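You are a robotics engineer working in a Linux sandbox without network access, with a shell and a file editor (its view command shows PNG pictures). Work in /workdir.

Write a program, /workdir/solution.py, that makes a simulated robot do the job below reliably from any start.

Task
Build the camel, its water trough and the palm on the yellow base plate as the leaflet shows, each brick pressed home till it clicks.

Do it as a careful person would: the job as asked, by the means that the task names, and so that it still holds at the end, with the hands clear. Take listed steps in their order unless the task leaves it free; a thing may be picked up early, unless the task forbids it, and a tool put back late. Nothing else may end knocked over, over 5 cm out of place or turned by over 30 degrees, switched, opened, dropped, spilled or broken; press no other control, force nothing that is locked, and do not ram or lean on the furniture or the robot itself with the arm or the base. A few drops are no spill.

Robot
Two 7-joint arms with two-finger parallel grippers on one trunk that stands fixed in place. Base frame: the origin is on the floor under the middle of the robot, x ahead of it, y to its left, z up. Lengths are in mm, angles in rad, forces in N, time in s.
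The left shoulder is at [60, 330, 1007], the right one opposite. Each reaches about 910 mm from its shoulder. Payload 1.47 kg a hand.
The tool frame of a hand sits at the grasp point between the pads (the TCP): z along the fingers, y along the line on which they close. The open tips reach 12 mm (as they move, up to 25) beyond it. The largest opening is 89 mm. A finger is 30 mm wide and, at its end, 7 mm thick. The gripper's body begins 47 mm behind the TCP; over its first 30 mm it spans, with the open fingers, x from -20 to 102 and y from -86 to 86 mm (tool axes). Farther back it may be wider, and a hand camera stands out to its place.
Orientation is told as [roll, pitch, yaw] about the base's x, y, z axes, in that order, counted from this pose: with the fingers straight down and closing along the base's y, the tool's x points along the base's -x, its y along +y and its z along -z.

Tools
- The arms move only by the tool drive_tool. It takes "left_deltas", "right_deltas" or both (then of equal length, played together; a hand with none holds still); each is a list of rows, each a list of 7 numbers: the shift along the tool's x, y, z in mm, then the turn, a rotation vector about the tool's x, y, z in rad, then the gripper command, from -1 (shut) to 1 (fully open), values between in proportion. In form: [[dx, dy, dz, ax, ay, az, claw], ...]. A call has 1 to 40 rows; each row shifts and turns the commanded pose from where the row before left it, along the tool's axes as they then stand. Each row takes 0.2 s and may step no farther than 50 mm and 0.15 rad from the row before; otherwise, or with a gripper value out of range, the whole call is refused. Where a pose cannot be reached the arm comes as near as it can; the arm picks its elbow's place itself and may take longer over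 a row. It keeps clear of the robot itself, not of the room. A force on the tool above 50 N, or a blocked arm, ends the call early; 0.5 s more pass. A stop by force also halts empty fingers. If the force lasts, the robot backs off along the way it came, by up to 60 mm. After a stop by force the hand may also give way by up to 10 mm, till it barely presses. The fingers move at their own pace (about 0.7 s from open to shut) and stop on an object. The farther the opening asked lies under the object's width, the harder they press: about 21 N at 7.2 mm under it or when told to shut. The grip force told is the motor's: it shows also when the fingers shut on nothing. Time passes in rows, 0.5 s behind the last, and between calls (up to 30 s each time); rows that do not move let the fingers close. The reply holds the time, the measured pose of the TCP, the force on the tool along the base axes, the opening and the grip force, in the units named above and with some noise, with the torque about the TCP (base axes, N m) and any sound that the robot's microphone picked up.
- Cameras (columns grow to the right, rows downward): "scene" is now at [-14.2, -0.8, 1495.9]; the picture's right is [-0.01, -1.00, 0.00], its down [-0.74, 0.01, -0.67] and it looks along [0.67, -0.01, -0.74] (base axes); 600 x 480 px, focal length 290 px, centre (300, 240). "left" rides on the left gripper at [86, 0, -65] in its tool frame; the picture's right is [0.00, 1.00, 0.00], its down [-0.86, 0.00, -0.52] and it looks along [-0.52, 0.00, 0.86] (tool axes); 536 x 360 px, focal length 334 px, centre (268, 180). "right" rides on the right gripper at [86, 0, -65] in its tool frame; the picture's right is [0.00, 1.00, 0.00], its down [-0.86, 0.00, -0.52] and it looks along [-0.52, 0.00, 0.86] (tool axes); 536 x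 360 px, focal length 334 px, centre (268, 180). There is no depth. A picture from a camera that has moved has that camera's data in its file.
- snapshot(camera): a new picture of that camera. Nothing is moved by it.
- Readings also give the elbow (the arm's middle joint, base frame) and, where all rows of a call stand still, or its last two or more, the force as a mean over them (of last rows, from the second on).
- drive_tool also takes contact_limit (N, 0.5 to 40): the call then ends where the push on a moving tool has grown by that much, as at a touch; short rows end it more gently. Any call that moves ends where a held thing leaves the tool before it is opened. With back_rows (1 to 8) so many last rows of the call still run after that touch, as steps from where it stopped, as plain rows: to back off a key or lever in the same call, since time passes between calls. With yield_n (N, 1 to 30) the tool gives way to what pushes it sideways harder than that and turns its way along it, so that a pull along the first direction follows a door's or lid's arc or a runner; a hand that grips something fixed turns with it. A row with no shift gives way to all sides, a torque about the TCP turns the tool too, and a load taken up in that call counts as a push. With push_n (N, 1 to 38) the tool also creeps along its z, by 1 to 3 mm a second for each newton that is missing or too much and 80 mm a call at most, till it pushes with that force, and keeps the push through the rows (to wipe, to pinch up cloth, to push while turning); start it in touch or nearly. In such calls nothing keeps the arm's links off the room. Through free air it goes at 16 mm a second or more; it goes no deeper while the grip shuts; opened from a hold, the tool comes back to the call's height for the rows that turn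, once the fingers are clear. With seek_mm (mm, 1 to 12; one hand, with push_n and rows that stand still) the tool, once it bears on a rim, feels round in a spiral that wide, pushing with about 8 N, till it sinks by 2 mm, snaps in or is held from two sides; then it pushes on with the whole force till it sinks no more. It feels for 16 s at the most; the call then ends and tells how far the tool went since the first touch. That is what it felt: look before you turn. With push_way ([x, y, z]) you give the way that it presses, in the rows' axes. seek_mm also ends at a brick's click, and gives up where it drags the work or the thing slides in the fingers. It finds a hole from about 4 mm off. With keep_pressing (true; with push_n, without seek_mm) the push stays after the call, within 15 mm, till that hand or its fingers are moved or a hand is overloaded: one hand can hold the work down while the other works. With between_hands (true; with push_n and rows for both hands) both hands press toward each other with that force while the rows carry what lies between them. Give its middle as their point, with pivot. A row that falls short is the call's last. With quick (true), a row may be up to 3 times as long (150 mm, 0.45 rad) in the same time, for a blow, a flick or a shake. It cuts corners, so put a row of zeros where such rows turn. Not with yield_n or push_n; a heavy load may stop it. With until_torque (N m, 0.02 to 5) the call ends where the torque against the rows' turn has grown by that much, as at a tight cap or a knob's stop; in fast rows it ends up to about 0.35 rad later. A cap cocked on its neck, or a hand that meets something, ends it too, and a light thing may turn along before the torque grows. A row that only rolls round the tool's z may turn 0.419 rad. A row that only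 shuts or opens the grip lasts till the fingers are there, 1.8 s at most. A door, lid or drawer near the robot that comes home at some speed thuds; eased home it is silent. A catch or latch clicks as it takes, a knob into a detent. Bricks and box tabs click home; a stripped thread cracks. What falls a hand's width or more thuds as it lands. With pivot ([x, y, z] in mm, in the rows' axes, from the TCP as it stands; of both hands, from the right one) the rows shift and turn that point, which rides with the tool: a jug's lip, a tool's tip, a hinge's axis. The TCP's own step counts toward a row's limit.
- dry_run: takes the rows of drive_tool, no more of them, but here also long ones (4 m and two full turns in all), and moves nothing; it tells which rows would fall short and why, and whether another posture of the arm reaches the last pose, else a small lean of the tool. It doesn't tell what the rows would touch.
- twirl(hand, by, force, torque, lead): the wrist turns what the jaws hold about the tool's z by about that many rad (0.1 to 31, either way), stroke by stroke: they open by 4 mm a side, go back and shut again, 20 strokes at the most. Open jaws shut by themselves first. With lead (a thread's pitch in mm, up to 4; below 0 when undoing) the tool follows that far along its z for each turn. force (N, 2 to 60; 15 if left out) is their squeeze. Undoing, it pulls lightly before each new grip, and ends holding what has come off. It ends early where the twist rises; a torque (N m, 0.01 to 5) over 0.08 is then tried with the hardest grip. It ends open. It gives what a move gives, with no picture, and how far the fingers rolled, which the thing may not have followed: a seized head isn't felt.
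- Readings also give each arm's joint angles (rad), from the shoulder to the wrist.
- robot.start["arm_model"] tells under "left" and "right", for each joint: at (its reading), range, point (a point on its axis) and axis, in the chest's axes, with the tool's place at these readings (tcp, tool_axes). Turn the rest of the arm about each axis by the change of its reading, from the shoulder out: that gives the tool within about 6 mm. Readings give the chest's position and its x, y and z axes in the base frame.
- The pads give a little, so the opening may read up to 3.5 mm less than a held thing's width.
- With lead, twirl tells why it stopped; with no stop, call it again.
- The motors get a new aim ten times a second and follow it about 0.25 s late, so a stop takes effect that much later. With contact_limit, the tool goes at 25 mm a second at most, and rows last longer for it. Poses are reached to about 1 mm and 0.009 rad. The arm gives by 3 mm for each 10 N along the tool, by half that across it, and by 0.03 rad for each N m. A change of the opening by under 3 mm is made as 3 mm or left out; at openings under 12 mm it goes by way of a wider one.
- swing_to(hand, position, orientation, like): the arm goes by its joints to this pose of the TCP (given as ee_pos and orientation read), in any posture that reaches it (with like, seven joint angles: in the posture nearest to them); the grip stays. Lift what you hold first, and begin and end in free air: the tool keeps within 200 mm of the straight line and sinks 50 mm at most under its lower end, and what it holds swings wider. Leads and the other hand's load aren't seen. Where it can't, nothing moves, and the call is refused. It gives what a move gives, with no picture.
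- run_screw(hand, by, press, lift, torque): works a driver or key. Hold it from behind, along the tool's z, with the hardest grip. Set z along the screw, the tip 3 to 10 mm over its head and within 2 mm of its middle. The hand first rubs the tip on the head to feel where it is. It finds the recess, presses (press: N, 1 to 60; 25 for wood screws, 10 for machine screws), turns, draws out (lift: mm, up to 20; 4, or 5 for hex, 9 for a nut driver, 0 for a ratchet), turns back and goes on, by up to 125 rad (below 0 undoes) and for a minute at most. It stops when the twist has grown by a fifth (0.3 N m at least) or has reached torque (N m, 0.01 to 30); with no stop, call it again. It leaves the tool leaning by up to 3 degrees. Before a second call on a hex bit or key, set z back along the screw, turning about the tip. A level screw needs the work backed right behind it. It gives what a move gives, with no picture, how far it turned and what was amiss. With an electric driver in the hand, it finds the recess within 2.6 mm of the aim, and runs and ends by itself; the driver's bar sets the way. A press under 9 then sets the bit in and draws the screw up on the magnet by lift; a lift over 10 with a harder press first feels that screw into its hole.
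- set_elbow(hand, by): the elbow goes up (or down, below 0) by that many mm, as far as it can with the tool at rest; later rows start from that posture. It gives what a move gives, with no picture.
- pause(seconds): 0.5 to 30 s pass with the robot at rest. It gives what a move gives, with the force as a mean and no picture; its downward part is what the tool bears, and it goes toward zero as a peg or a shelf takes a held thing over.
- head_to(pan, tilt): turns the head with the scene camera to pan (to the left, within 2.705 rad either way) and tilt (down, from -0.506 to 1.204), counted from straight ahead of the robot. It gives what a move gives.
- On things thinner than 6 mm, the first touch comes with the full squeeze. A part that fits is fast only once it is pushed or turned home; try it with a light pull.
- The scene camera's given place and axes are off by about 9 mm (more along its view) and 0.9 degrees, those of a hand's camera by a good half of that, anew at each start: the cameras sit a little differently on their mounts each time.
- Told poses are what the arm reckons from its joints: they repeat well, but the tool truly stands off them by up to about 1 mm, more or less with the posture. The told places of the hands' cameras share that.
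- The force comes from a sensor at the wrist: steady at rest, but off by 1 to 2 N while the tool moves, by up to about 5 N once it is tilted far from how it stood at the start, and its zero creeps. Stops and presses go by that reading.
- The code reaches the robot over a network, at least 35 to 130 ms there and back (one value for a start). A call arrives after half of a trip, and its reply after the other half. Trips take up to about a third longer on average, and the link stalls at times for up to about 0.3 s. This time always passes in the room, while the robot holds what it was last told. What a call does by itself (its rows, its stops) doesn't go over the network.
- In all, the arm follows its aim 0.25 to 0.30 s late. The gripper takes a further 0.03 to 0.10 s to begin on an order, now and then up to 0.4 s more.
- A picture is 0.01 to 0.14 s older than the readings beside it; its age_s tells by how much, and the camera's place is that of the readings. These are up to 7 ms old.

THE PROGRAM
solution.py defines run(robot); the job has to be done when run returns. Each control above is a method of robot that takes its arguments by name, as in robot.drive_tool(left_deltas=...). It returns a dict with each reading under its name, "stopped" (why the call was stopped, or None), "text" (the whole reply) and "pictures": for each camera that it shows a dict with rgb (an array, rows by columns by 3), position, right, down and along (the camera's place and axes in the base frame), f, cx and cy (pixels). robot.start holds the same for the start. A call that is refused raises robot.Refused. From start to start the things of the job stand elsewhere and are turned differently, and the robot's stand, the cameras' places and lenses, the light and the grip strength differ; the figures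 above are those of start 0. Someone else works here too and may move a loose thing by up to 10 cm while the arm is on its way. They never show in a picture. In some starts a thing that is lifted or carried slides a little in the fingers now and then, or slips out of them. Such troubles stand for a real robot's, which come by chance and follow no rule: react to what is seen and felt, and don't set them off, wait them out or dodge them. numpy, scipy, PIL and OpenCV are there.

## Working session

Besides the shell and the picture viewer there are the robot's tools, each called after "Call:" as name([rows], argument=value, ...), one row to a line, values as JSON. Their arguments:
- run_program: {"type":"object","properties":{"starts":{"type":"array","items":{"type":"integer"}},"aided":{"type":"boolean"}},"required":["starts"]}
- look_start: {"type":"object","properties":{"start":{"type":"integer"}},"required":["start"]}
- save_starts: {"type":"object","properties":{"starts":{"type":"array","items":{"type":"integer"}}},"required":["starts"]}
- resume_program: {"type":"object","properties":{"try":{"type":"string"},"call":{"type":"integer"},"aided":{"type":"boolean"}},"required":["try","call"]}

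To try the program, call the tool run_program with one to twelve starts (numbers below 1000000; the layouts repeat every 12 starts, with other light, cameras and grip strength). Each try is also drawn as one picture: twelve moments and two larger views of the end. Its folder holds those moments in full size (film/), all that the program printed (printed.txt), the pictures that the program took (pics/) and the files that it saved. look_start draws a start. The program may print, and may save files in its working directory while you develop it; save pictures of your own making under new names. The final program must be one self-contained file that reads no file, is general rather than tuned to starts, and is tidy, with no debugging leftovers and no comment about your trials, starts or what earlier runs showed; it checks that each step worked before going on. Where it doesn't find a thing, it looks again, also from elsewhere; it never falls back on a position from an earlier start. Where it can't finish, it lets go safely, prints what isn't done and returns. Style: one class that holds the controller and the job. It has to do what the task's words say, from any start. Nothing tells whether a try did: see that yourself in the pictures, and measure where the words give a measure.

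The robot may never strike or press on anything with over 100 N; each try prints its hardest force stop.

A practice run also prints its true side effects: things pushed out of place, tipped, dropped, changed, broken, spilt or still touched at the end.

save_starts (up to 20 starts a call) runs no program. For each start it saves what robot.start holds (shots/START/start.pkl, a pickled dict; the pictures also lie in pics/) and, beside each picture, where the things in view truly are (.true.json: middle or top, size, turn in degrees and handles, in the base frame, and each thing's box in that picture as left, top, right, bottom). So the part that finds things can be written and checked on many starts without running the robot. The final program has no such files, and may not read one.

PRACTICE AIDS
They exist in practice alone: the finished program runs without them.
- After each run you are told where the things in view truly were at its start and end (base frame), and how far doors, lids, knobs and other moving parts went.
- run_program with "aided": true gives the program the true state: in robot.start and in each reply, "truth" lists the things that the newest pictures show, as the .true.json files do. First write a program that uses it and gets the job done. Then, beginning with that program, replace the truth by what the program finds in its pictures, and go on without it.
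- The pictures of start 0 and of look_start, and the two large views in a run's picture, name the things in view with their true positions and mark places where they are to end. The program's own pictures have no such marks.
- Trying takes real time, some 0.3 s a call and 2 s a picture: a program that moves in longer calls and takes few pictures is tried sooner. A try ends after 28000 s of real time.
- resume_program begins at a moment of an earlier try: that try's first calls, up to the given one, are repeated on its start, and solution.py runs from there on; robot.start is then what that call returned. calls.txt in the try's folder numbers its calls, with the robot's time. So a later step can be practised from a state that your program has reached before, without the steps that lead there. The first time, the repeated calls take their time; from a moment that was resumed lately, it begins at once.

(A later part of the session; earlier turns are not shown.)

View /workdir/tmp/all.png

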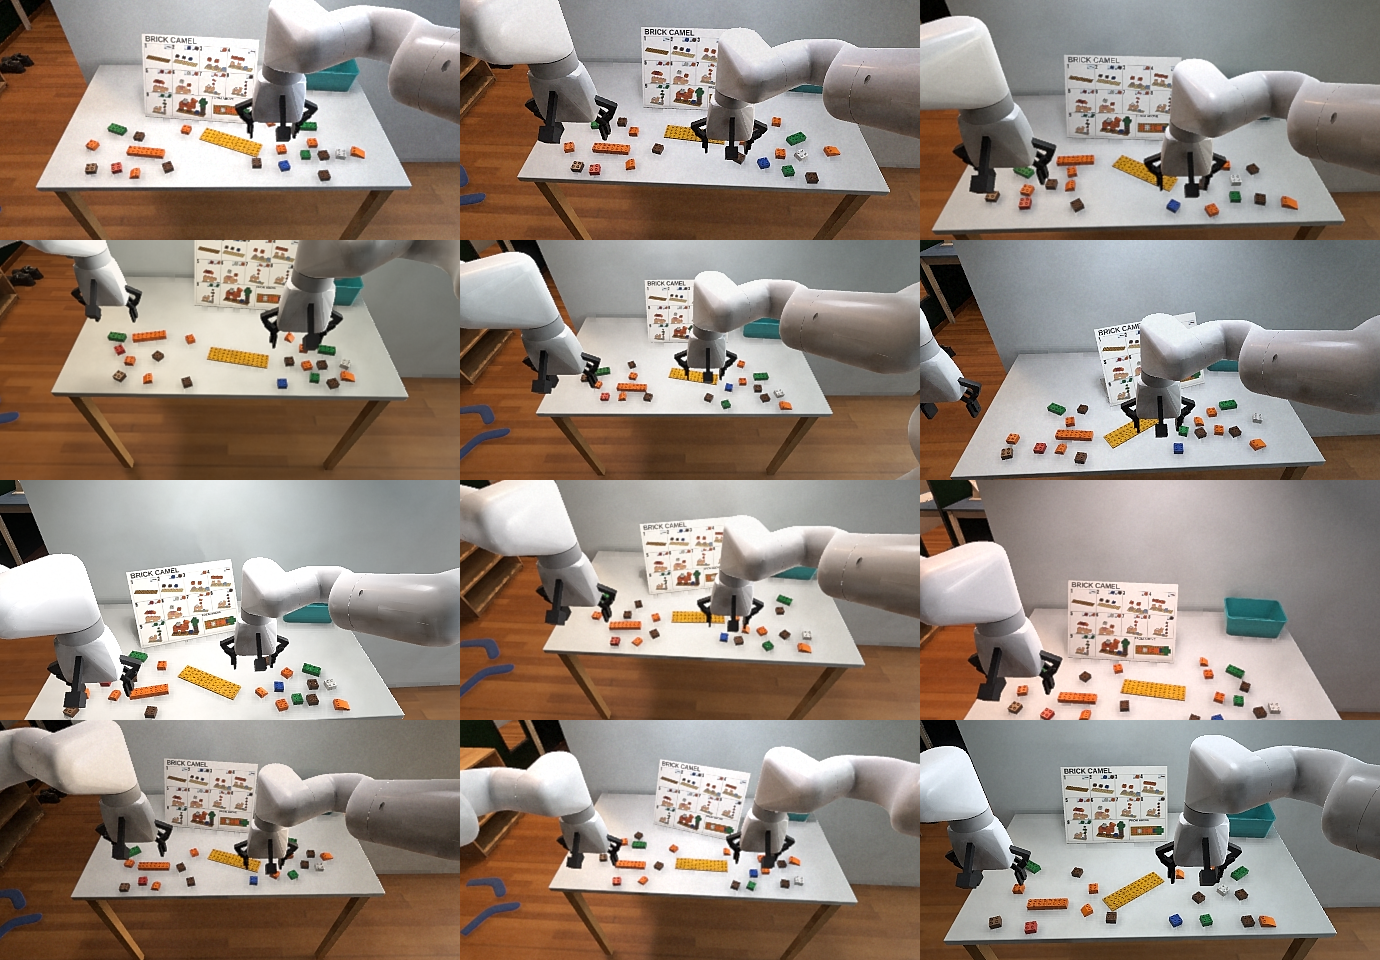

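View /workdir/tmp/z.png

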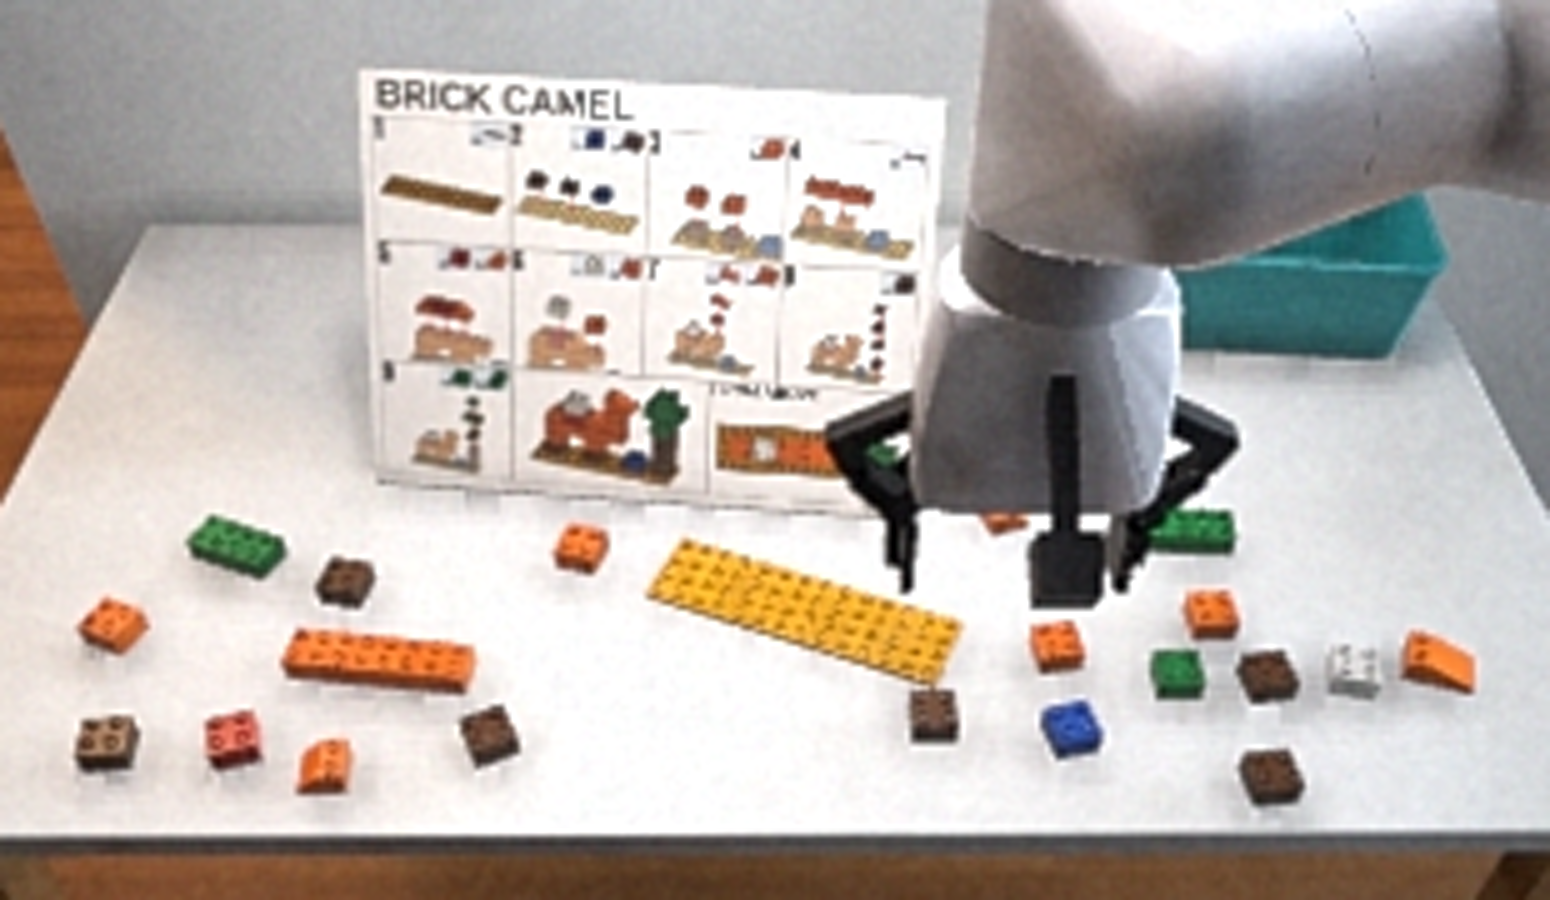

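```bash
cd /workdir; python3 -c "
import pickle, numpy as np
d=pickle.load(open('shots/0/start.pkl','rb'))
p=d['pictures']['scene']
def ray(u,v): return p['along']+p['right']*(u-p['cx'])/p['f']+p['down']*(v-p['cy'])/p['f']
def hit(u,v,z): r=ray(u,v); return p['position']+r*(z-p['position'][2])/r[2]
print(hit(140+378/5,110+482/5,740),hit(140+880/5,110+520/5,740))
print(hit(140+150/5,110+225/5,740),hit(140+10/5,110+835/5,740),hit(480,277,740),hit(108,277,740))
for x in (900,950,1000,1050):
    r=ray(140+360/5,110+70/5); print(p['position']+r*(x-p['position'][0])/r[0]); r=ray(140+945/5,110+100/5); print(p['position']+r*(x-p['position'][0])/r[0])
"
cat > solution.py <<'E'
import numpy as np
from scipy.spatial.transform import Rotation as Rot
R0=np.diag([-1.,1,-1])
def rot(o): return Rot.from_euler('xyz',o).as_matrix()@R0
class C:
    def __init__(s,robot):
        s.r=robot; s.last=robot.start
    def pose(s,h): return np.array(s.last[h+'_ee_pos']),rot(s.last[h+'_orientation'])
    def go(s,h,p,R,claw=1):
        p0,Ra=s.pose(h)
        rv=Rot.from_matrix(Ra.T@R).as_rotvec()
        n=int(max(1,np.ceil(np.linalg.norm(p-p0)/40),np.ceil(np.linalg.norm(rv)/0.13)))
        rows=[];Rc=Ra
        for i in range(n):
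            rows.append(list(Rc.T@(p-p0)/n)+list(rv/n)+[claw]); Rc=Rc@Rot.from_rotvec(rv/n).as_matrix()
        s.last=s.r.drive_tool(**{h+'_deltas':[[float(x) for x in r] for r in rows]})
        print(s.last['text']); print(list(s.last.keys()), list(s.last['pictures'].keys()))
    def snap(s,c):
        r=s.r.snapshot(camera=c); print(r['text']); print(list(r.keys()))
def run(robot):
    c=C(robot)
    R=rot([0,-0.6,0])
    cam=np.array([86,0,-65.])
    for campos in [(620,0,1020),(720,110,1010),(720,-20,1010),(720,-110,1010),(700,-110,930),(700,0,930),(700,110,930)]:
        c.go('right',np.array(campos)-R@cam,R)
        c.snap('right')
E
```

```text
[857.8825114  324.23277147 740.        ] [810.14269846 -69.7208865  740.        ]
[1235.08385433  613.85649179  740.        ] [521.73302787 493.60594752 740.        ] [ 512.12135294 -574.3579325   740.        ] [522.69988274 601.03426681 740.        ]
[ 900.          276.25506505 1054.65676928]
[ 900.         -104.92604019 1032.5344745 ]
[ 950.          291.4079345  1030.52401766]
[ 950.         -110.62096691 1007.19179645]
[1000.          306.56080395 1006.39126603]
[1000.         -116.31589364  981.8491184 ]
[1050.          321.71367341  982.25851441]
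[1050.         -122.01082036  956.50644034]
```

```bash
cd /workdir; sed -i 's/for campos in .*/for campos in [(520,100,1030),(640,220,1020),(640,100,1020),(620,-20,1020),(620,-20,940),(640,100,940),(640,220,940)]:/; s/rot(\[0,-0.6,0\])/rot([0,-0.55,0])/' solution.py
```

```text
(no output)
```

Call:
run_program(starts=[0], aided=true)

```text
start 0: the program ran to its end; ended at 13 s after 14 calls; force stops 0; side effects: none; picture: runs/002_start0/film.png
truly, at the start (base frame, mm): yellow base plate middle [703.0, -20.0, 745.0], turned -113.0 degrees; brown two-by-two brick middle [598.0, -106.0, 752.0], turned 91.0 degrees; brown two-by-two brick middle [632.0, -339.0, 752.0], turned -82.0 degrees; blue two-by-two brick middle [586.0, -197.0, 752.0], turned -76.0 degrees; orange two-by-two brick middle [758.0, 145.0, 752.0], turned -107.0 degrees; orange two-by-two brick middle [660.0, -197.0, 752.0], turned 97.0 degrees; orange two-by-eight brick middle [648.0, 274.0, 752.0], turned -97.0 degrees; orange two-by-two sloped brick middle [800.0, -174.0, 752.0], turned -70.0 degrees; red two-by-two brick middle [579.0, 357.0, 752.0], turned 107.0 degrees; orange two-by-two sloped brick middle [557.0, 294.0, 752.0], turned 94.0 degrees; orange two-by-two brick middle [690.0, -311.0, 752.0], turned -87.0 degrees; white two-by-two brick middle [637.0, -399.0, 752.0], turned -102.0 degrees; orange two-by-two brick middle [681.0, 467.0, 752.0], turned -113.0 degrees; orange two-by-three sloped brick middle [645.0, -463.0, 752.0], turned -108.0 degrees; brown two-by-two brick middle [724.0, 312.0, 752.0], turned 78.0 degrees; brown two-by-two brick middle [546.0, -322.0, 752.0], turned -83.0 degrees
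truly, at the end (base frame, mm): yellow base plate middle [703.0, -20.0, 745.0], turned -113.0 degrees; brown two-by-two brick middle [598.0, -106.0, 752.0], turned 91.0 degrees; blue two-by-two brick middle [586.0, -197.0, 752.0], turned -76.0 degrees; orange two-by-two brick middle [758.0, 145.0, 752.0], turned -107.0 degrees; orange two-by-eight brick middle [648.0, 274.0, 752.0], turned -97.0 degrees; red two-by-two brick middle [579.0, 357.0, 752.0], turned 107.0 degrees; orange two-by-two sloped brick middle [557.0, 294.0, 752.0], turned 94.0 degrees; orange two-by-two brick middle [681.0, 467.0, 752.0], turned -113.0 degrees; orange two-by-three sloped brick middle [645.0, -463.0, 752.0], turned -108.0 degrees; brown two-by-two brick middle [724.0, 312.0, 752.0], turned 78.0 degrees; brown two-by-two brick middle [582.0, 189.0, 752.0], turned -64.0 degrees; brown two-by-two brick middle [576.0, 439.0, 752.0], turned 97.0 degrees; green two-by-four brick middle [761.0, 400.0, 752.0], turned 67.0 degrees; green two-by-two brick middle [634.0, -277.0, 752.0], turned 90.0 degrees; leaflet middle [913.0, 95.0, 873.0], turned -96.0 degrees
18, -0.117, 1.175, 2.311]
left_elbow: [21.9, 334.0, 1302.2]
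right_ee_pos: [746.9, 98.6, 928.2]
right_orientation: [-0.009, -0.551, 0.009]
right_force: [-0.2, 0.1, -0.2]
right_moment: [-0.02, -0.03, -0.03]
right_width: 88.7
right_gripper_force: 0.1
right_joint angles: [0.646, 1.087, -0.038, 0.668, -0.353, 0.962, -2.37]
right_elbow: [288.2, -161.0, 1097.0]
right joints allow a turn about the tool's z of: [5.76, -0.698]
chest position: [-0.1, -0.1, 1006.8]
chest axes: [[1.0, 0.0, 0.0], [0.0, 1.0, 0.0], [0.0, 0.0, 1.0]]
head pan, tilt: [-0.009, 0.831]
['stopped', 'text', 'clock', 'left_ee_pos', 'left_orientation', 'left_force', 'left_moment', 'left_width', 'left_gripper_force', 'left_joint angles', 'left_elbow', 'right_ee_pos', 'right_orientation', 'right_force', 'right_moment', 'right_width', 'right_gripper_force', 'right_joint angles', 'right_elbow', "right joints allow a turn about the tool's z of", 'chest position', 'chest axes', 'head pan, tilt', 'truth', 'pictures'] []
taken
['stopped', 'text', 'taken', 'truth', 'pictures']
clock: 12.8
left_ee_pos: [299.5, 650.9, 994.5]
left_orientation: [0.0, 0.0, 0.0]
left_force: [-0.1, 0.1, 0.3]
left_moment: [-0.01, -0.03, 0.0]
left_width: 88.7
left_gripper_force: 0.0
left_joint angles: [-0.476, -0.272, -0.412, 2.218, -0.117, 1.175, 2.311]
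left_elbow: [21.9, 334.0, 1302.2]
right_ee_pos: [745.7, 110.2, 927.9]
right_orientation: [-0.01, -0.551, 0.009]
right_force: [-0.2, -0.2, 0.3]
right_moment: [0.01, 0.01, 0.01]
right_width: 88.7
right_gripper_force: 0.1
right_joint angles: [0.663, 1.237, -0.056, 0.396, -0.316, 1.082, -2.402]
right_elbow: [292.9, -151.0, 1052.9]
right hand out of reach, approached as far as the arm can: row 1 (row 1: the arm is stretched; short by 19.0 mm and 0.0 rad)
right joints allow a turn about the tool's z of: [5.585, -0.698]
chest position: [-0.1, -0.1, 1006.8]
chest axes: [[1.0, 0.0, 0.0], [0.0, 1.0, 0.0], [0.0, 0.0, 1.0]]
head pan, tilt: [-0.009, 0.831]
['stopped', 'text', 'clock', 'left_ee_pos', 'left_orientation', 'left_force', 'left_moment', 'left_width', 'left_gripper_force', 'left_joint angles', 'left_elbow', 'right_ee_pos', 'right_orientation', 'right_force', 'right_moment', 'right_width', 'right_gripper_force', 'right_joint angles', 'right_elbow', 'right hand out of reach, approached as far as the arm can', "right joints allow a turn about the tool's z of", 'chest position', 'chest axes', 'head pan, tilt', 'truth', 'pictures'] []
taken
['stopped', 'text', 'taken', 'truth', 'pictures']
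```

```bash
cd /workdir; ls -R runs/002_start0; cat runs/002_start0/calls.txt | cut -c1-200; grep -v "^left\|^chest\|^head\|^\['" runs/002_start0/printed.txt | head -80
```

```text
runs/002_start0:
calls.txt
film
film.png
pics
printed.txt
solution.py

runs/002_start0/film:
00_0s.png
01_0s.png
02_6s.png
03_6s.png
04_6s.png
05_6s.png
06_12s.png
07_12s.png
08_12s.png
09_12s.png
10_13s.png
11_13s.png

runs/002_start0/pics:
000_left.json
000_left.png
000_right.json
000_right.png
000_scene.json
000_scene.png
002_right.json
002_right.png
004_right.json
004_right.png
007_right.json
007_right.png
009_right.json
009_right.png
011_right.json
011_right.png
014_right.json
014_right.png
016_right.json
016_right.png
1 2.9 s drive_tool
2 3.0 s snapshot
3 4.5 s drive_tool
4 4.6 s snapshot
5 5.6 s drive_tool
6 5.7 s snapshot
7 8.1 s drive_tool
8 8.2 s snapshot
9 9.3 s drive_tool
10 9.4 s snapshot
11 11.7 s drive_tool
12 11.8 s snapshot
13 12.8 s drive_tool
14 12.9 s snapshot
clock: 2.9
right_ee_pos: [626.8, 99.3, 1021.0]
right_orientation: [-0.002, -0.548, 0.004]
right_force: [-0.1, 0.2, 0.0]
right_moment: [-0.03, -0.01, -0.02]
right_width: 88.7
right_gripper_force: 0.1
right_joint angles: [0.78, 0.531, -0.054, 1.335, -0.428, 0.902, -2.201]
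right_elbow: [199.9, -196.2, 1232.9]
right joints allow a turn about the tool's z of: [5.76, -0.873]
taken
clock: 4.5
right_ee_pos: [681.9, 153.7, 1014.9]
right_orientation: [0.002, -0.55, -0.003]
right_force: [-0.3, -0.5, -0.3]
right_moment: [0.05, -0.09, 0.02]
right_width: 88.7
right_gripper_force: 0.1
right_joint angles: [0.771, 1.084, -0.044, 0.421, -0.349, 1.243, -2.332]
right_elbow: [264.9, -133.9, 1098.0]
right hand out of reach, approached as far as the arm can: row 3 (row 3: the arm is stretched; short by 26.0 mm and 0.0 rad)
right joints allow a turn about the tool's z of: [5.411, -0.698]
taken
clock: 5.6
right_ee_pos: [702.4, 134.1, 1014.0]
right_orientation: [0.005, -0.555, -0.005]
right_force: [-0.4, -0.2, 0.6]
right_moment: [0.03, -0.01, 0.02]
right_width: 88.7
right_gripper_force: 0.1
right_joint angles: [0.747, 1.094, -0.119, 0.412, -0.262, 1.216, -2.384]
right_elbow: [273.1, -141.1, 1095.0]
right hand out of reach, approached as far as the arm can: row 2 (row 2: the arm is stretched; short by 29.0 mm and 0.0 rad)
right joints allow a turn about the tool's z of: [5.585, -0.698]
taken
clock: 8.1
right_ee_pos: [727.9, -17.3, 1008.6]
right_orientation: [0.002, -0.55, 0.004]
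right_force: [-0.3, 0.0, 0.1]
right_moment: [-0.01, -0.03, 0.0]
right_width: 88.7
right_gripper_force: 0.0
right_joint angles: [0.525, 0.586, -0.044, 1.306, -0.319, 0.782, -2.477]
right_elbow: [238.9, -228.9, 1221.9]
right joints allow a turn about the tool's z of: [6.109, -0.698]
taken
clock: 9.3
right_ee_pos: [727.5, -20.2, 930.9]
right_orientation: [0.002, -0.55, -0.005]
right_force: [-0.1, 0.1, 0.8]
right_moment: [-0.01, 0.03, -0.01]
right_width: 88.7
right_gripper_force: 0.1
right_joint angles: [0.529, 0.644, -0.065, 1.433, -0.375, 0.604, -2.391]
right_elbow: [250.1, -222.9, 1210.1]
right joints allow a turn about the tool's z of: [6.109, -0.873]
taken
clock: 11.7
right_ee_pos: [746.9, 98.6, 928.2]
right_orientation: [-0.009, -0.551, 0.009]
right_force: [-0.2, 0.1, -0.2]
right_moment: [-0.02, -0.03, -0.03]
right_width: 88.7
right_gripper_force: 0.1
right_joint angles: [0.646, 1.087, -0.038, 0.668, -0.353, 0.962, -2.37]
right_elbow: [288.2, -161.0, 1097.0]
right joints allow a turn about the tool's z of: [5.76, -0.698]
taken
clock: 12.8
right_ee_pos: [745.7, 110.2, 927.9]
right_orientation: [-0.01, -0.551, 0.009]
right_force: [-0.2, -0.2, 0.3]
right_moment: [0.01, 0.01, 0.01]
right_width: 88.7
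right_gripper_force: 0.1
right_joint angles: [0.663, 1.237, -0.056, 0.396, -0.316, 1.082, -2.402]
right_elbow: [292.9, -151.0, 1052.9]
right hand out of reach, approached as far as the arm can: row 1 (row 1: the arm is stretched; short by 19.0 mm and 0.0 rad)
right joints allow a turn about the tool's z of: [5.585, -0.698]
taken
```

View /workdir/runs/002_start0/film.png

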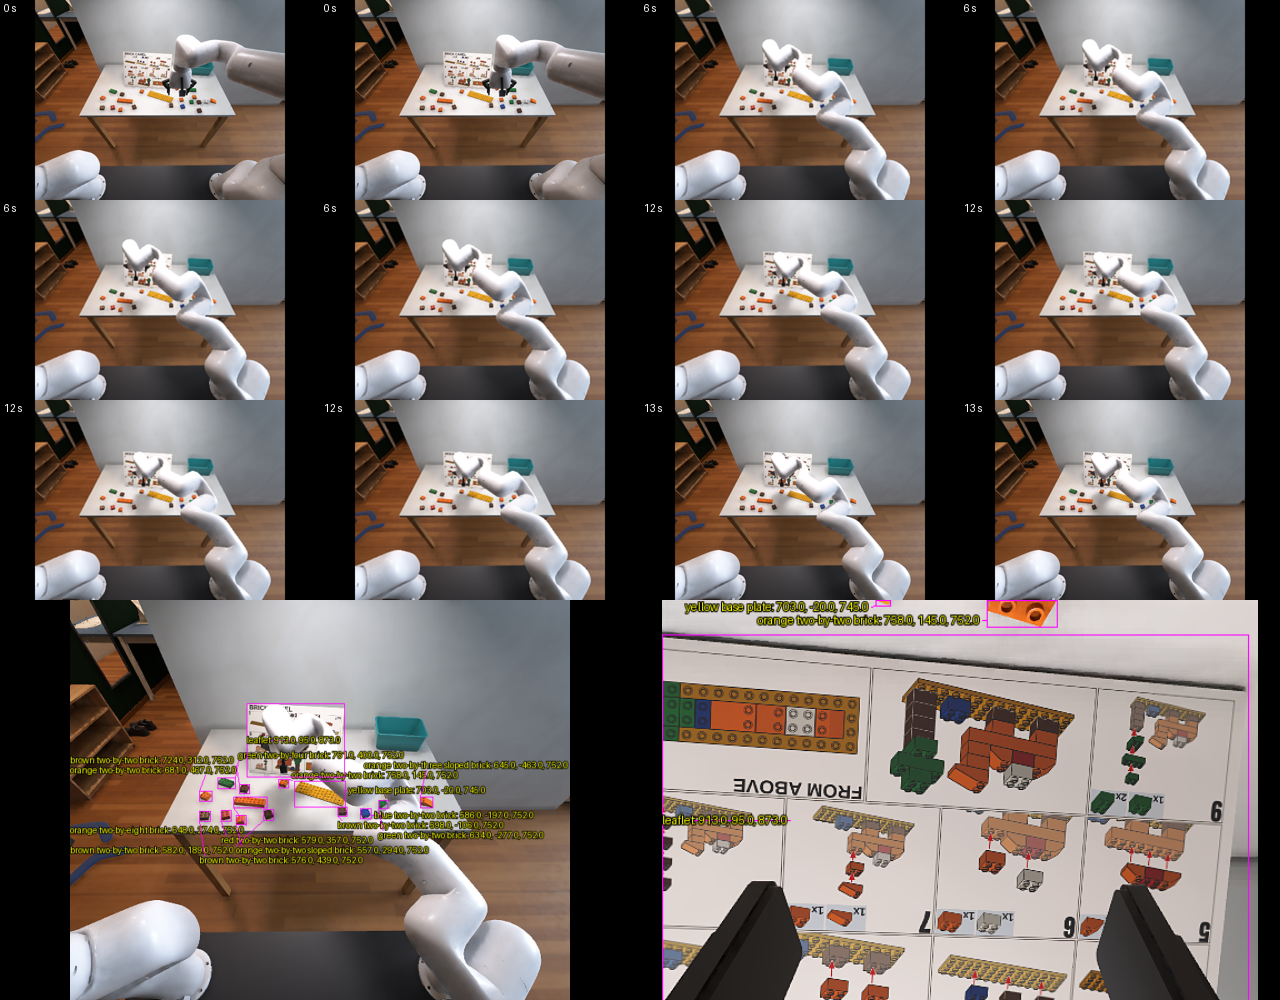

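```bash
cd /workdir; python3 -c "
import cv2,glob
for f in sorted(glob.glob('runs/002_start0/pics/0*_right.png'))[1:]:
    im=cv2.imread(f)[::-1,::-1]
    cv2.imwrite('tmp/L'+f[-13:-10]+'.png',cv2.resize(im,None,fx=3,fy=3,interpolation=cv2.INTER_CUBIC))
"; ls tmp
```

```text
L002.png
L004.png
L007.png
L009.png
L011.png
L014.png
L016.png
all.png
z.png
```

View /workdir/tmp/L014.png

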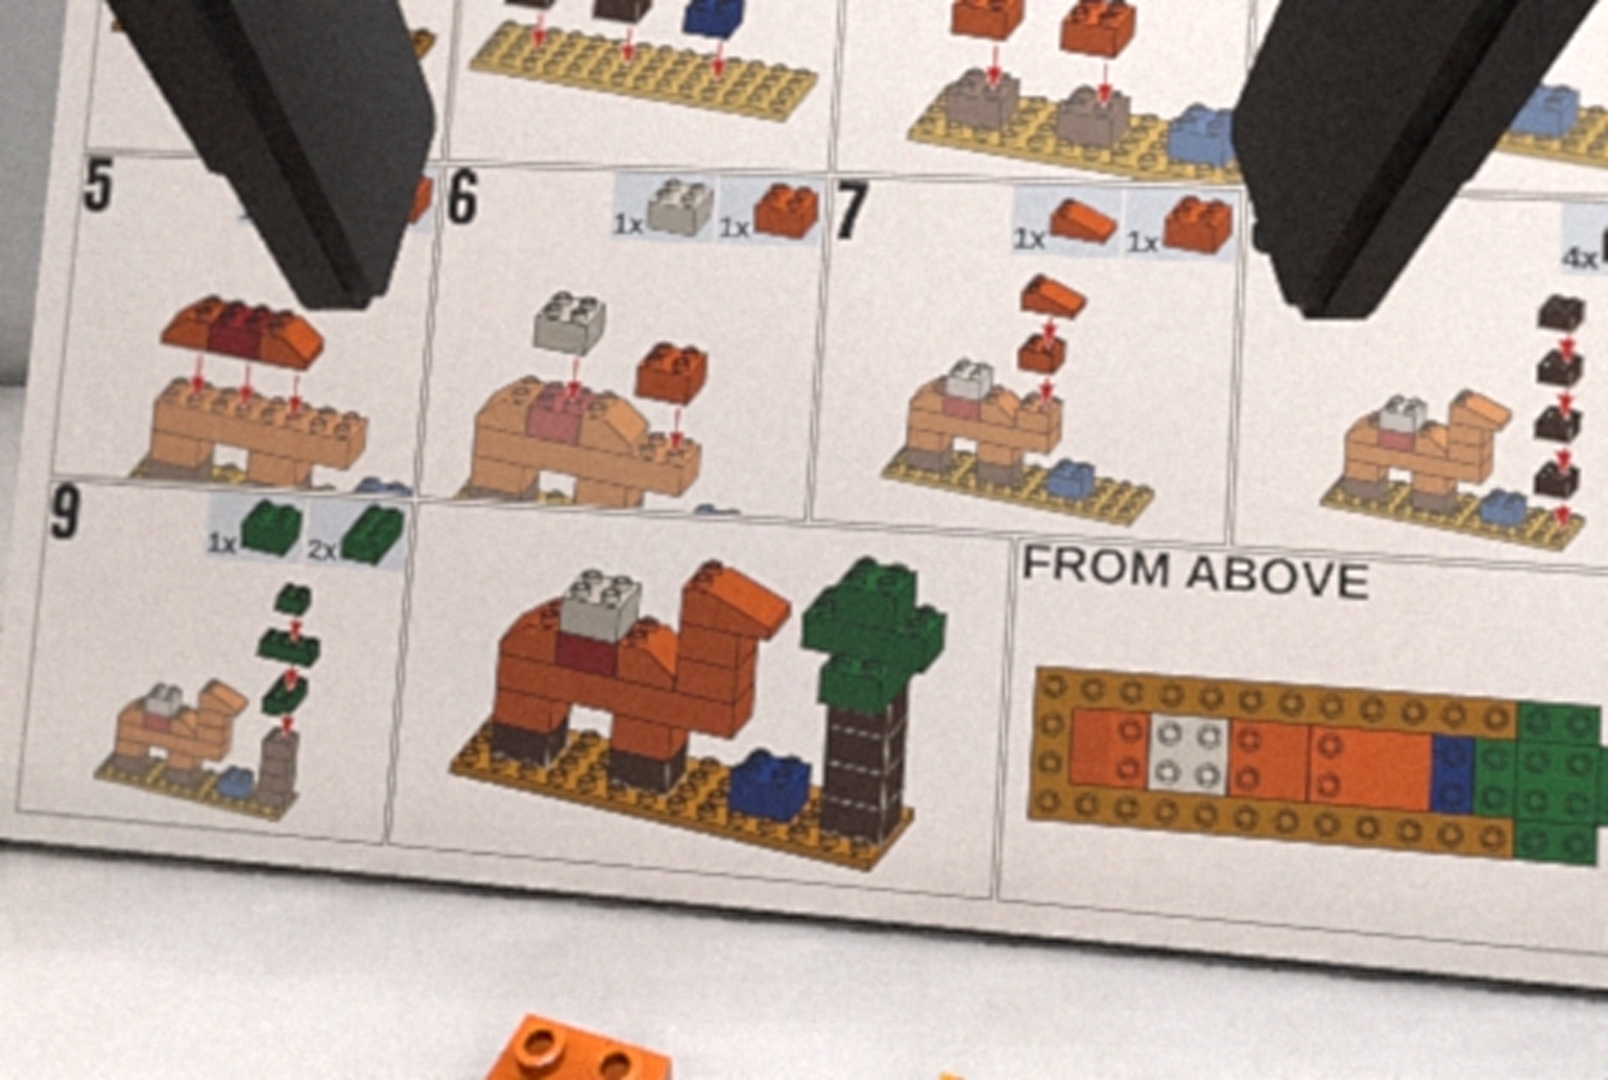

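View /workdir/tmp/L011.png

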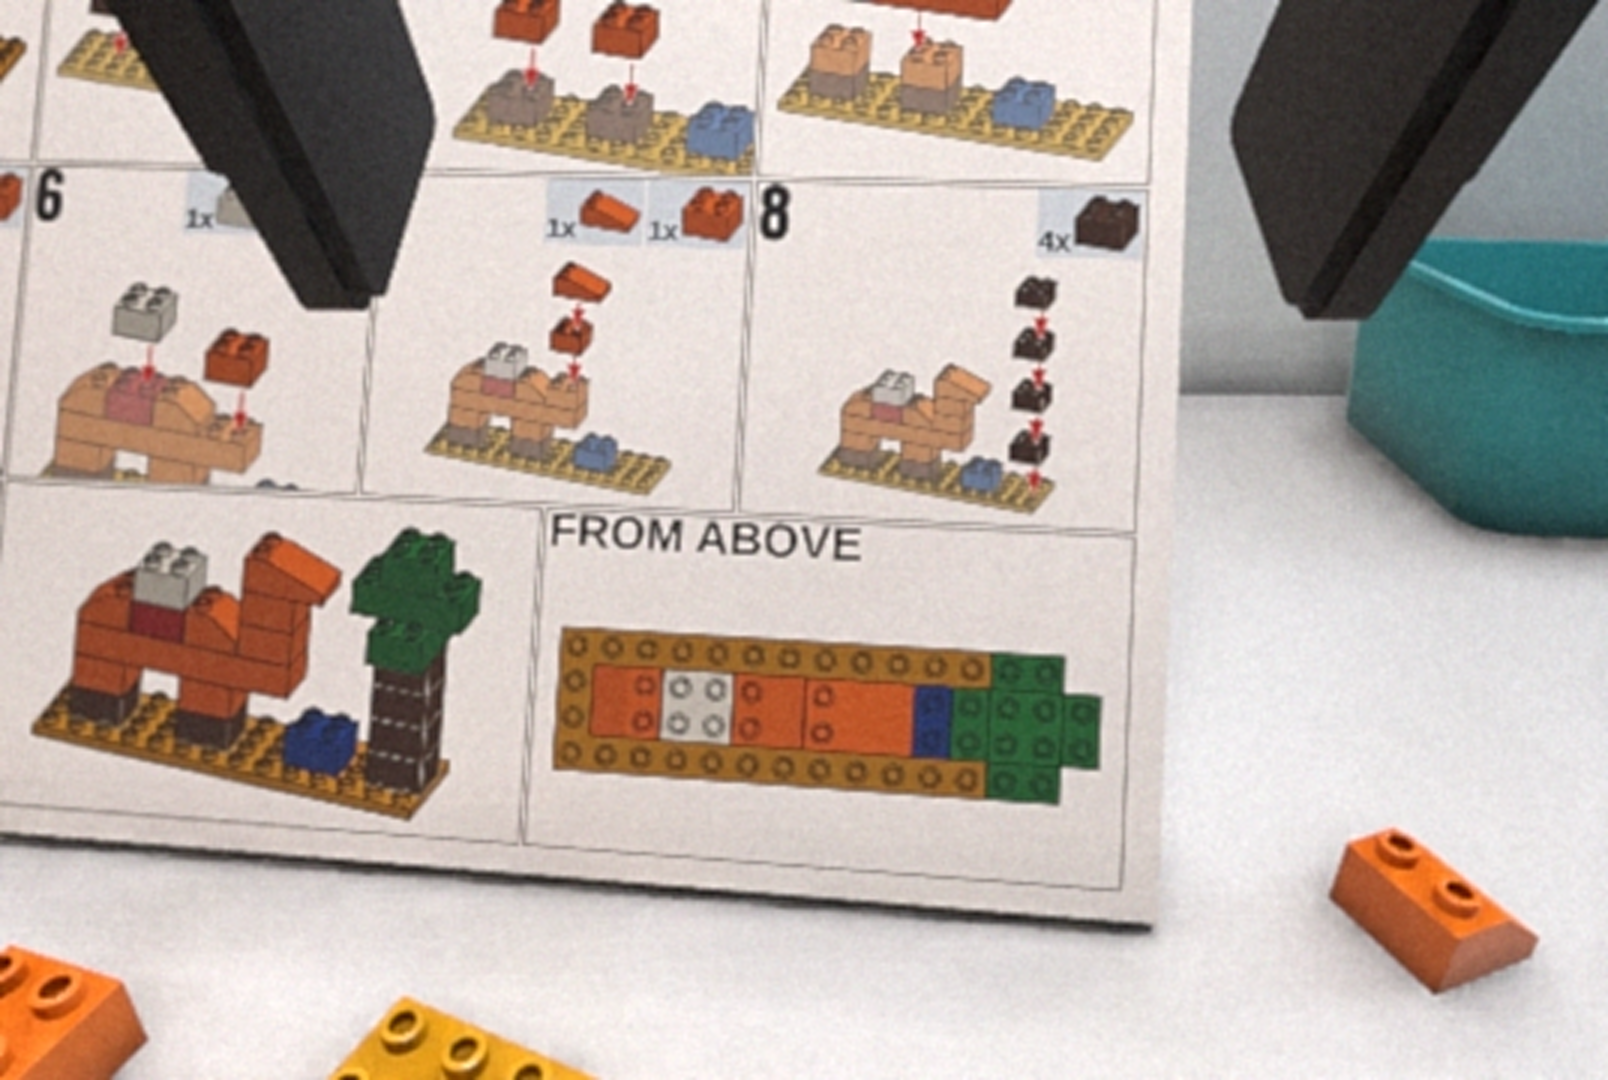

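View /workdir/tmp/L007.png

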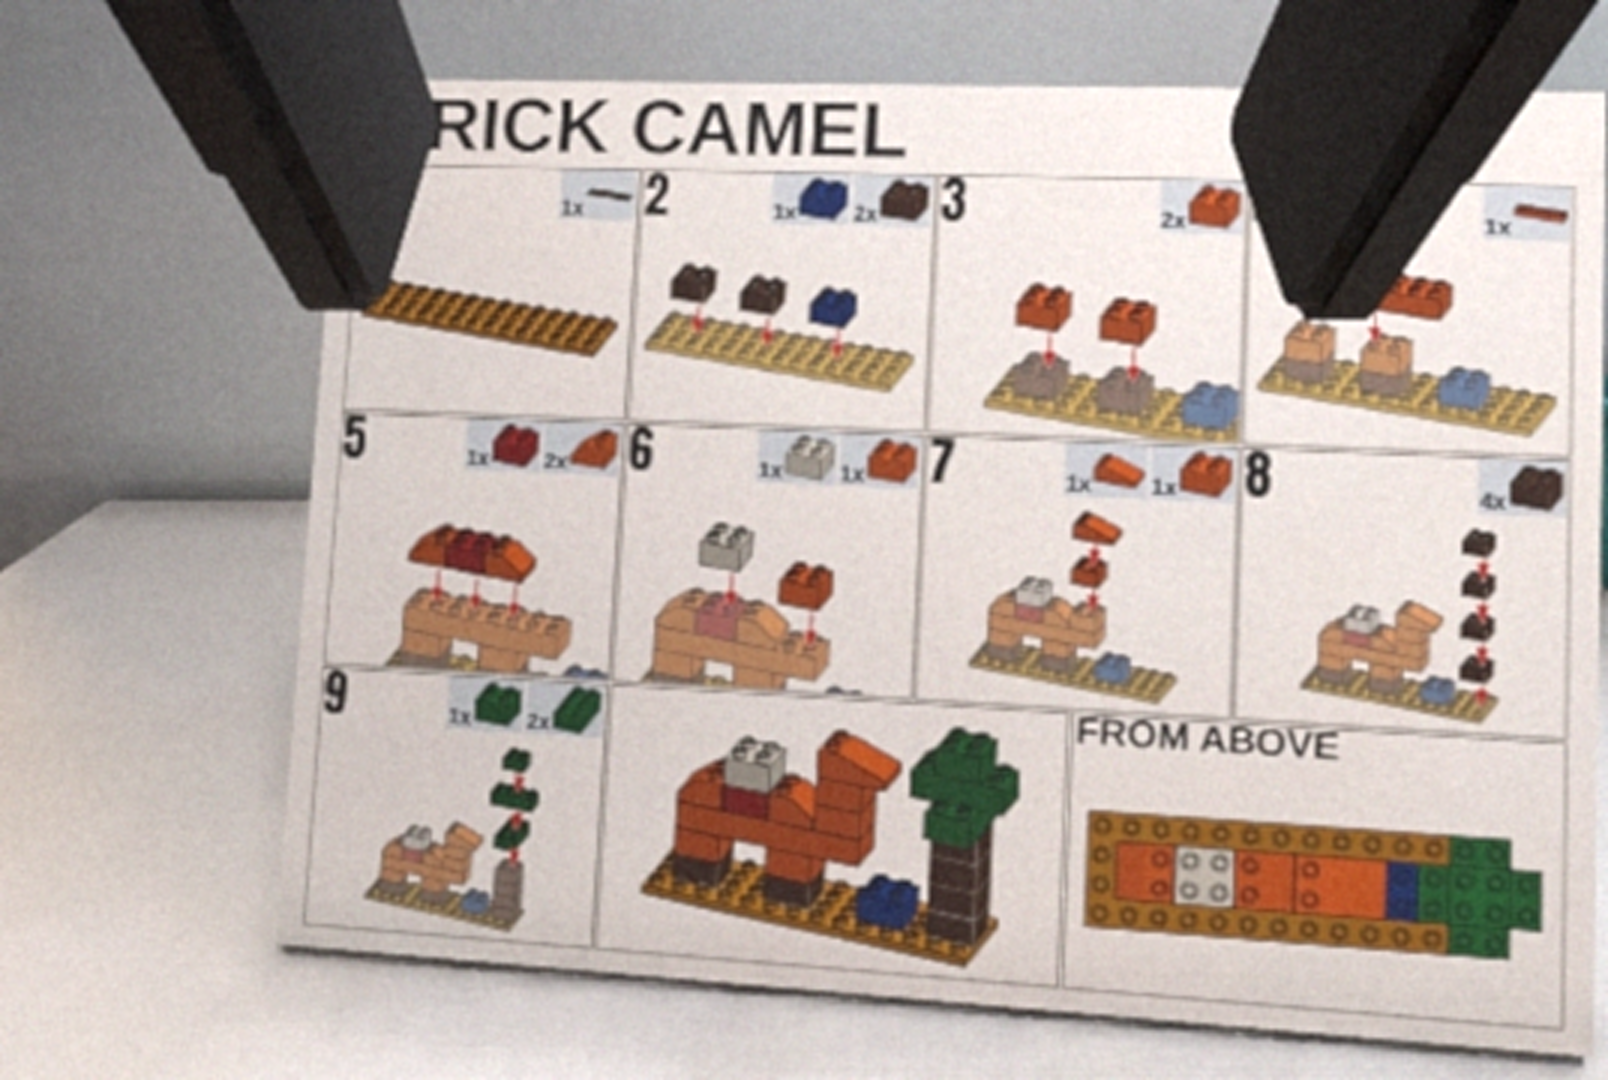

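```bash
cd /workdir
cat > base.py <<'E'
import numpy as np, pickle
from scipy.spatial.transform import Rotation as Rot
R0=np.diag([-1.,1,-1])
def rot(o): return Rot.from_euler('xyz',o).as_matrix()@R0
def eul(R): return Rot.from_matrix(R@R0).as_euler('xyz')
np.set_printoptions(precision=3,suppress=True,linewidth=200)
class C:
    def __init__(s,robot):
        s.r=robot; s.last=robot.start; s.claw={'left':1,'right':1}; s.shots=[]
        s.cmd={h:s.pose(h) for h in ('left','right')}
    def pose(s,h): return np.array(s.last[h+'_ee_pos']),rot(s.last[h+'_orientation'])
    def show(s,h,tag=''):
        L=s.last
        extra={k:v for k,v in L.items() if k not in s.r.start and k not in('truth',) and 'allow a turn' not in k}
        print(tag,'t',L['clock'],'pos',L[h+'_ee_pos'],'ori',L[h+'_orientation'],'F',L[h+'_force'],'M',L[h+'_moment'],'w',L[h+'_width'],'g',L[h+'_gripper_force'],'stop',L['stopped'],extra)
    def go(s,h,p,R,claw=None,step=40,hold=0,frm='meas',**kw):
        if claw is not None: s.claw[h]=claw
        p=np.array(p,float)
        p0,Ra=s.pose(h) if frm=='meas' else s.cmd[h]
        rv=Rot.from_matrix(Ra.T@R).as_rotvec()
        n=int(max(1,np.ceil(np.linalg.norm(p-p0)/step),np.ceil(np.linalg.norm(rv)/0.13)))
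        rows=[];Rc=Ra
        for i in range(n):
            rows.append(list(Rc.T@(p-p0)/n)+list(rv/n)+[s.claw[h]]); Rc=Rc@Rot.from_rotvec(rv/n).as_matrix()
        rows+=[[0]*6+[s.claw[h]]]*hold
        s.rows(h,rows,**kw); s.cmd[h]=(p,R)
        q,Q=s.pose(h); print('   err',q-p,Rot.from_matrix(Q@R.T).as_rotvec())
    def rows(s,h,rows,**kw):
        s.last=s.r.drive_tool(**{h+'_deltas':[[float(x) for x in r] for r in rows]},**kw); s.show(h)
    def still(s,h,n=1,claw=None,**kw):
        if claw is not None: s.claw[h]=claw
        s.rows(h,[[0]*6+[s.claw[h]]]*n,**kw)
    def snap(s,c,tag=''):
        r=s.r.snapshot(camera=c); p=dict(r['pictures'][c]); p['cam']=c; p['tag']=tag; p['truth']=r.get('truth')
        if c!='scene': p['pose']=s.pose(c); p['width']=s.last[c+'_width']; p['q']=s.last[c+'_joint angles']
        s.shots.append(p); pickle.dump(s.shots,open('shots.pkl','wb')); print('snap',len(s.shots)-1,c,tag,p['position']); return p
E
cat > e1.py <<'E'
def run(robot):
    c=C(robot); h='right'
    d=np.radians
    c.go(h,(620,-60,900),rot([0,0,d(-60)]))
    c.still(h,2); c.still(h,2)
    for i in range(3): c.rows(h,[[0.3,0,0,0,0,0,1]])
    for i in range(3): c.rows(h,[[0,0,0,0.003,0,0,1]])
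    for p,o in [((660,-60,850),(0,0,-113)),((660,-60,810),(0,0,-113)),((660,-60,830),(15,0,-80)),((660,-60,830),(0,0,-30)),((660,-60,830),(0,0,10)),((660,-60,830),(0,0,-110)),((660,-60,830),(0,0,-200)),((660,-60,830),(0,0,-293)),((660,-60,900),(0,0,-293))]:
        R=rot(d(o)); c.go(h,p,R); c.go(h,p,R); c.snap(h)
    c.go(h,(586,-197,900),rot([0,0,d(-166)]))
    c.go(h,(586,-197,830),rot([0,0,d(-76)]))
    c.go(h,(586,-197,830),rot([0,0,d(-76)])); c.snap(h)
    c.go(h,(586,-197,800),rot([0,0,d(-76)]),claw=0.1,hold=3); c.snap(h)
    c.go(h,(586,-197,772),rot([0,0,d(-76)]),contact_limit=5); c.snap(h)
    c.still(h,4,claw=-1); c.snap(h)
    c.go(h,(586,-197,830),rot([0,0,d(-76)])); c.snap(h)
    c.snap('scene')
E
cat base.py e1.py > solution.py
```

```text
(no output)
```

Call:
run_program(starts=[0], aided=true)

```text
start 0: the program ran to its end; ended at 55 s after 49 calls; force stops 0; side effects: brick camel is still touched; picture: runs/003_start0/film.png
truly, at the start (base frame, mm): yellow base plate middle [703.0, -20.0, 745.0], turned -113.0 degrees; brown two-by-two brick middle [598.0, -106.0, 752.0], turned 91.0 degrees; brown two-by-two brick middle [632.0, -339.0, 752.0], turned -82.0 degrees; blue two-by-two brick middle [586.0, -197.0, 752.0], turned -76.0 degrees; orange two-by-two brick middle [758.0, 145.0, 752.0], turned -107.0 degrees; orange two-by-two brick middle [660.0, -197.0, 752.0], turned 97.0 degrees; orange two-by-eight brick middle [648.0, 274.0, 752.0], turned -97.0 degrees; orange two-by-two sloped brick middle [800.0, -174.0, 752.0], turned -70.0 degrees; red two-by-two brick middle [579.0, 357.0, 752.0], turned 107.0 degrees; orange two-by-two sloped brick middle [557.0, 294.0, 752.0], turned 94.0 degrees; orange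 two-by-two brick middle [690.0, -311.0, 752.0], turned -87.0 degrees; white two-by-two brick middle [637.0, -399.0, 752.0], turned -102.0 degrees; orange two-by-two brick middle [681.0, 467.0, 752.0], turned -113.0 degrees; orange two-by-three sloped brick middle [645.0, -463.0, 752.0], turned -108.0 degrees; brown two-by-two brick middle [724.0, 312.0, 752.0], turned 78.0 degrees; brown two-by-two brick middle [546.0, -322.0, 752.0], turned -83.0 degrees
truly, at the end (base frame, mm): yellow base plate middle [703.0, -20.0, 745.0], turned -113.0 degrees; brown two-by-two brick middle [598.0, -106.0, 752.0], turned 91.0 degrees; brown two-by-two brick middle [632.0, -339.0, 752.0], turned -82.0 degrees; blue two-by-two brick middle [586.0, -198.0, 810.0], turned -76.0 degrees; orange two-by-two brick middle [758.0, 145.0, 752.0], turned -107.0 degrees; orange two-by-two brick middle [660.0, -197.0, 752.0], turned 97.0 degrees; orange two-by-eight brick middle [648.0, 274.0, 752.0], turned -97.0 degrees; orange two-by-two sloped brick middle [800.0, -174.0, 752.0], turned -70.0 degrees; red two-by-two brick middle [579.0, 357.0, 752.0], turned 107.0 degrees; orange two-by-two sloped brick middle [557.0, 294.0, 752.0], turned 94.0 degrees; orange two-by-two brick middle [690.0, -311.0, 752.0], turned -87.0 degrees; white two-by-two brick middle [637.0, -399.0, 752.0], turned -102.0 degrees; orange two-by-two brick middle [681.0, 467.0, 752.0], turned -113.0 degrees; orange two-by-three sloped brick middle [645.0, -463.0, 752.0], turned -108.0 degrees; brown two-by-two brick middle [724.0, 312.0, 752.0], turned 78.0 degrees; brown two-by-two brick middle [546.0, -322.0, 752.0], turned -83.0 degrees
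7, 2.796] F [-0.3, 0.1, 0.2] M [-0.01, -0.04, 0.0] w 88.7 g 0.0 stop None {}
   err [ 0.3  0.2 -0.2] [-0.005 -0.006  0.003]
snap 6 right  [741.5 -89.7 895.7]
 t 36.6 pos [660.4, -59.3, 830.3] ori [-0.002, 0.002, 1.167] F [-0.1, 0.0, 0.1] M [-0.01, -0.01, 0.0] w 88.7 g 0.1 stop None {}
   err [0.4 0.7 0.3] [-0.003 -0.001 -0.002]
 t 37.5 pos [660.3, -60.4, 830.0] ori [0.002, -0.005, 1.171] F [-0.1, 0.0, 0.2] M [-0.01, -0.01, 0.01] w 88.7 g 0.1 stop None {}
   err [ 0.3 -0.4  0. ] [ 0.005 -0.     0.002]
snap 7 right  [ 626.7 -141.5  895.1]
 t 38.6 pos [659.2, -60.5, 900.2] ori [0.0, 0.002, 1.169] F [0.0, -0.2, 0.2] M [0.03, 0.0, 0.0] w 88.7 g 0.0 stop None {}
   err [-0.8 -0.5  0.2] [-0.002  0.001 -0.   ]
 t 39.5 pos [660.3, -59.4, 898.8] ori [0.002, 0.004, 1.169] F [-0.1, -0.2, 0.3] M [0.02, -0.01, 0.0] w 88.7 g 0.1 stop None {}
   err [ 0.3  0.6 -1.2] [-0.003  0.003 -0.   ]
snap 8 right  [ 626.7 -140.   964.5]
 t 43.9 pos [585.7, -197.0, 900.0] ori [-0.003, 0.004, -2.895] F [-0.1, -0.4, 0.2] M [0.05, -0.01, 0.02] w 88.7 g 0.1 stop None {}
   err [-0.3  0.   0. ] [ 0.004 -0.003  0.002]
 t 47.1 pos [586.0, -196.3, 829.4] ori [-0.002, -0.002, -1.328] F [-0.2, -0.1, 0.3] M [0.01, -0.03, 0.0] w 88.7 g 0.0 stop None {}
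   err [ 0.   0.7 -0.6] [-0.002  0.001 -0.002]
 t 48.1 pos [585.9, -197.4, 829.9] ori [-0.002, -0.002, -1.332] F [-0.2, -0.3, -0.2] M [0.04, -0.02, 0.02] w 88.7 g 0.1 stop None {}
   err [-0.1 -0.4 -0.1] [-0.002  0.001 -0.006]
snap 9 right  [ 566.  -114.6  895.2]
 t 49.7 pos [586.5, -196.9, 800.4] ori [0.004, 0.002, -1.321] F [-0.2, -0.3, 0.2] M [0.03, -0.02, 0.0] w 48.8 g 0.0 stop None {'left_mean force': [-0.01, -0.16, 0.06], 'right_mean force': [-0.03, -0.21, -0.04]}
   err [0.5 0.1 0.4] [ 0.003 -0.003  0.005]
snap 10 right  [ 565.3 -114.7  866. ]
 t 51.6 pos [585.8, -196.9, 771.5] ori [0.002, 0.002, -1.332] F [0.0, -0.2, 0.2] M [0.02, 0.0, 0.0] w 48.8 g 0.1 stop None {}
   err [-0.2  0.1 -0.5] [ 0.002 -0.001 -0.006]
snap 11 right  [ 565.4 -114.3  837. ]
 t 53.6 pos [585.7, -196.8, 771.5] ori [0.002, 0.002, -1.332] F [-0.1, -0.2, 0.4] M [0.03, -0.01, 0.0] w 31.5 g 20.5 stop None {'left_mean force': [-0.06, -0.15, 0.01], 'right_mean force': [-0.09, -0.15, 0.42]}
snap 12 right  [ 565.3 -114.3  837. ]
 t 54.8 pos [585.7, -197.5, 829.6] ori [-0.002, 0.002, -1.321] F [-0.2, 0.0, 0.0] M [-0.01, -0.02, 0.0] w 31.5 g 20.7 stop None {}
   err [-0.3 -0.5 -0.4] [0.001 0.002 0.005]
snap 13 right  [ 565.  -115.   895.6]
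snap 14 scene  [ -14.2   -0.8 1495.9]
```

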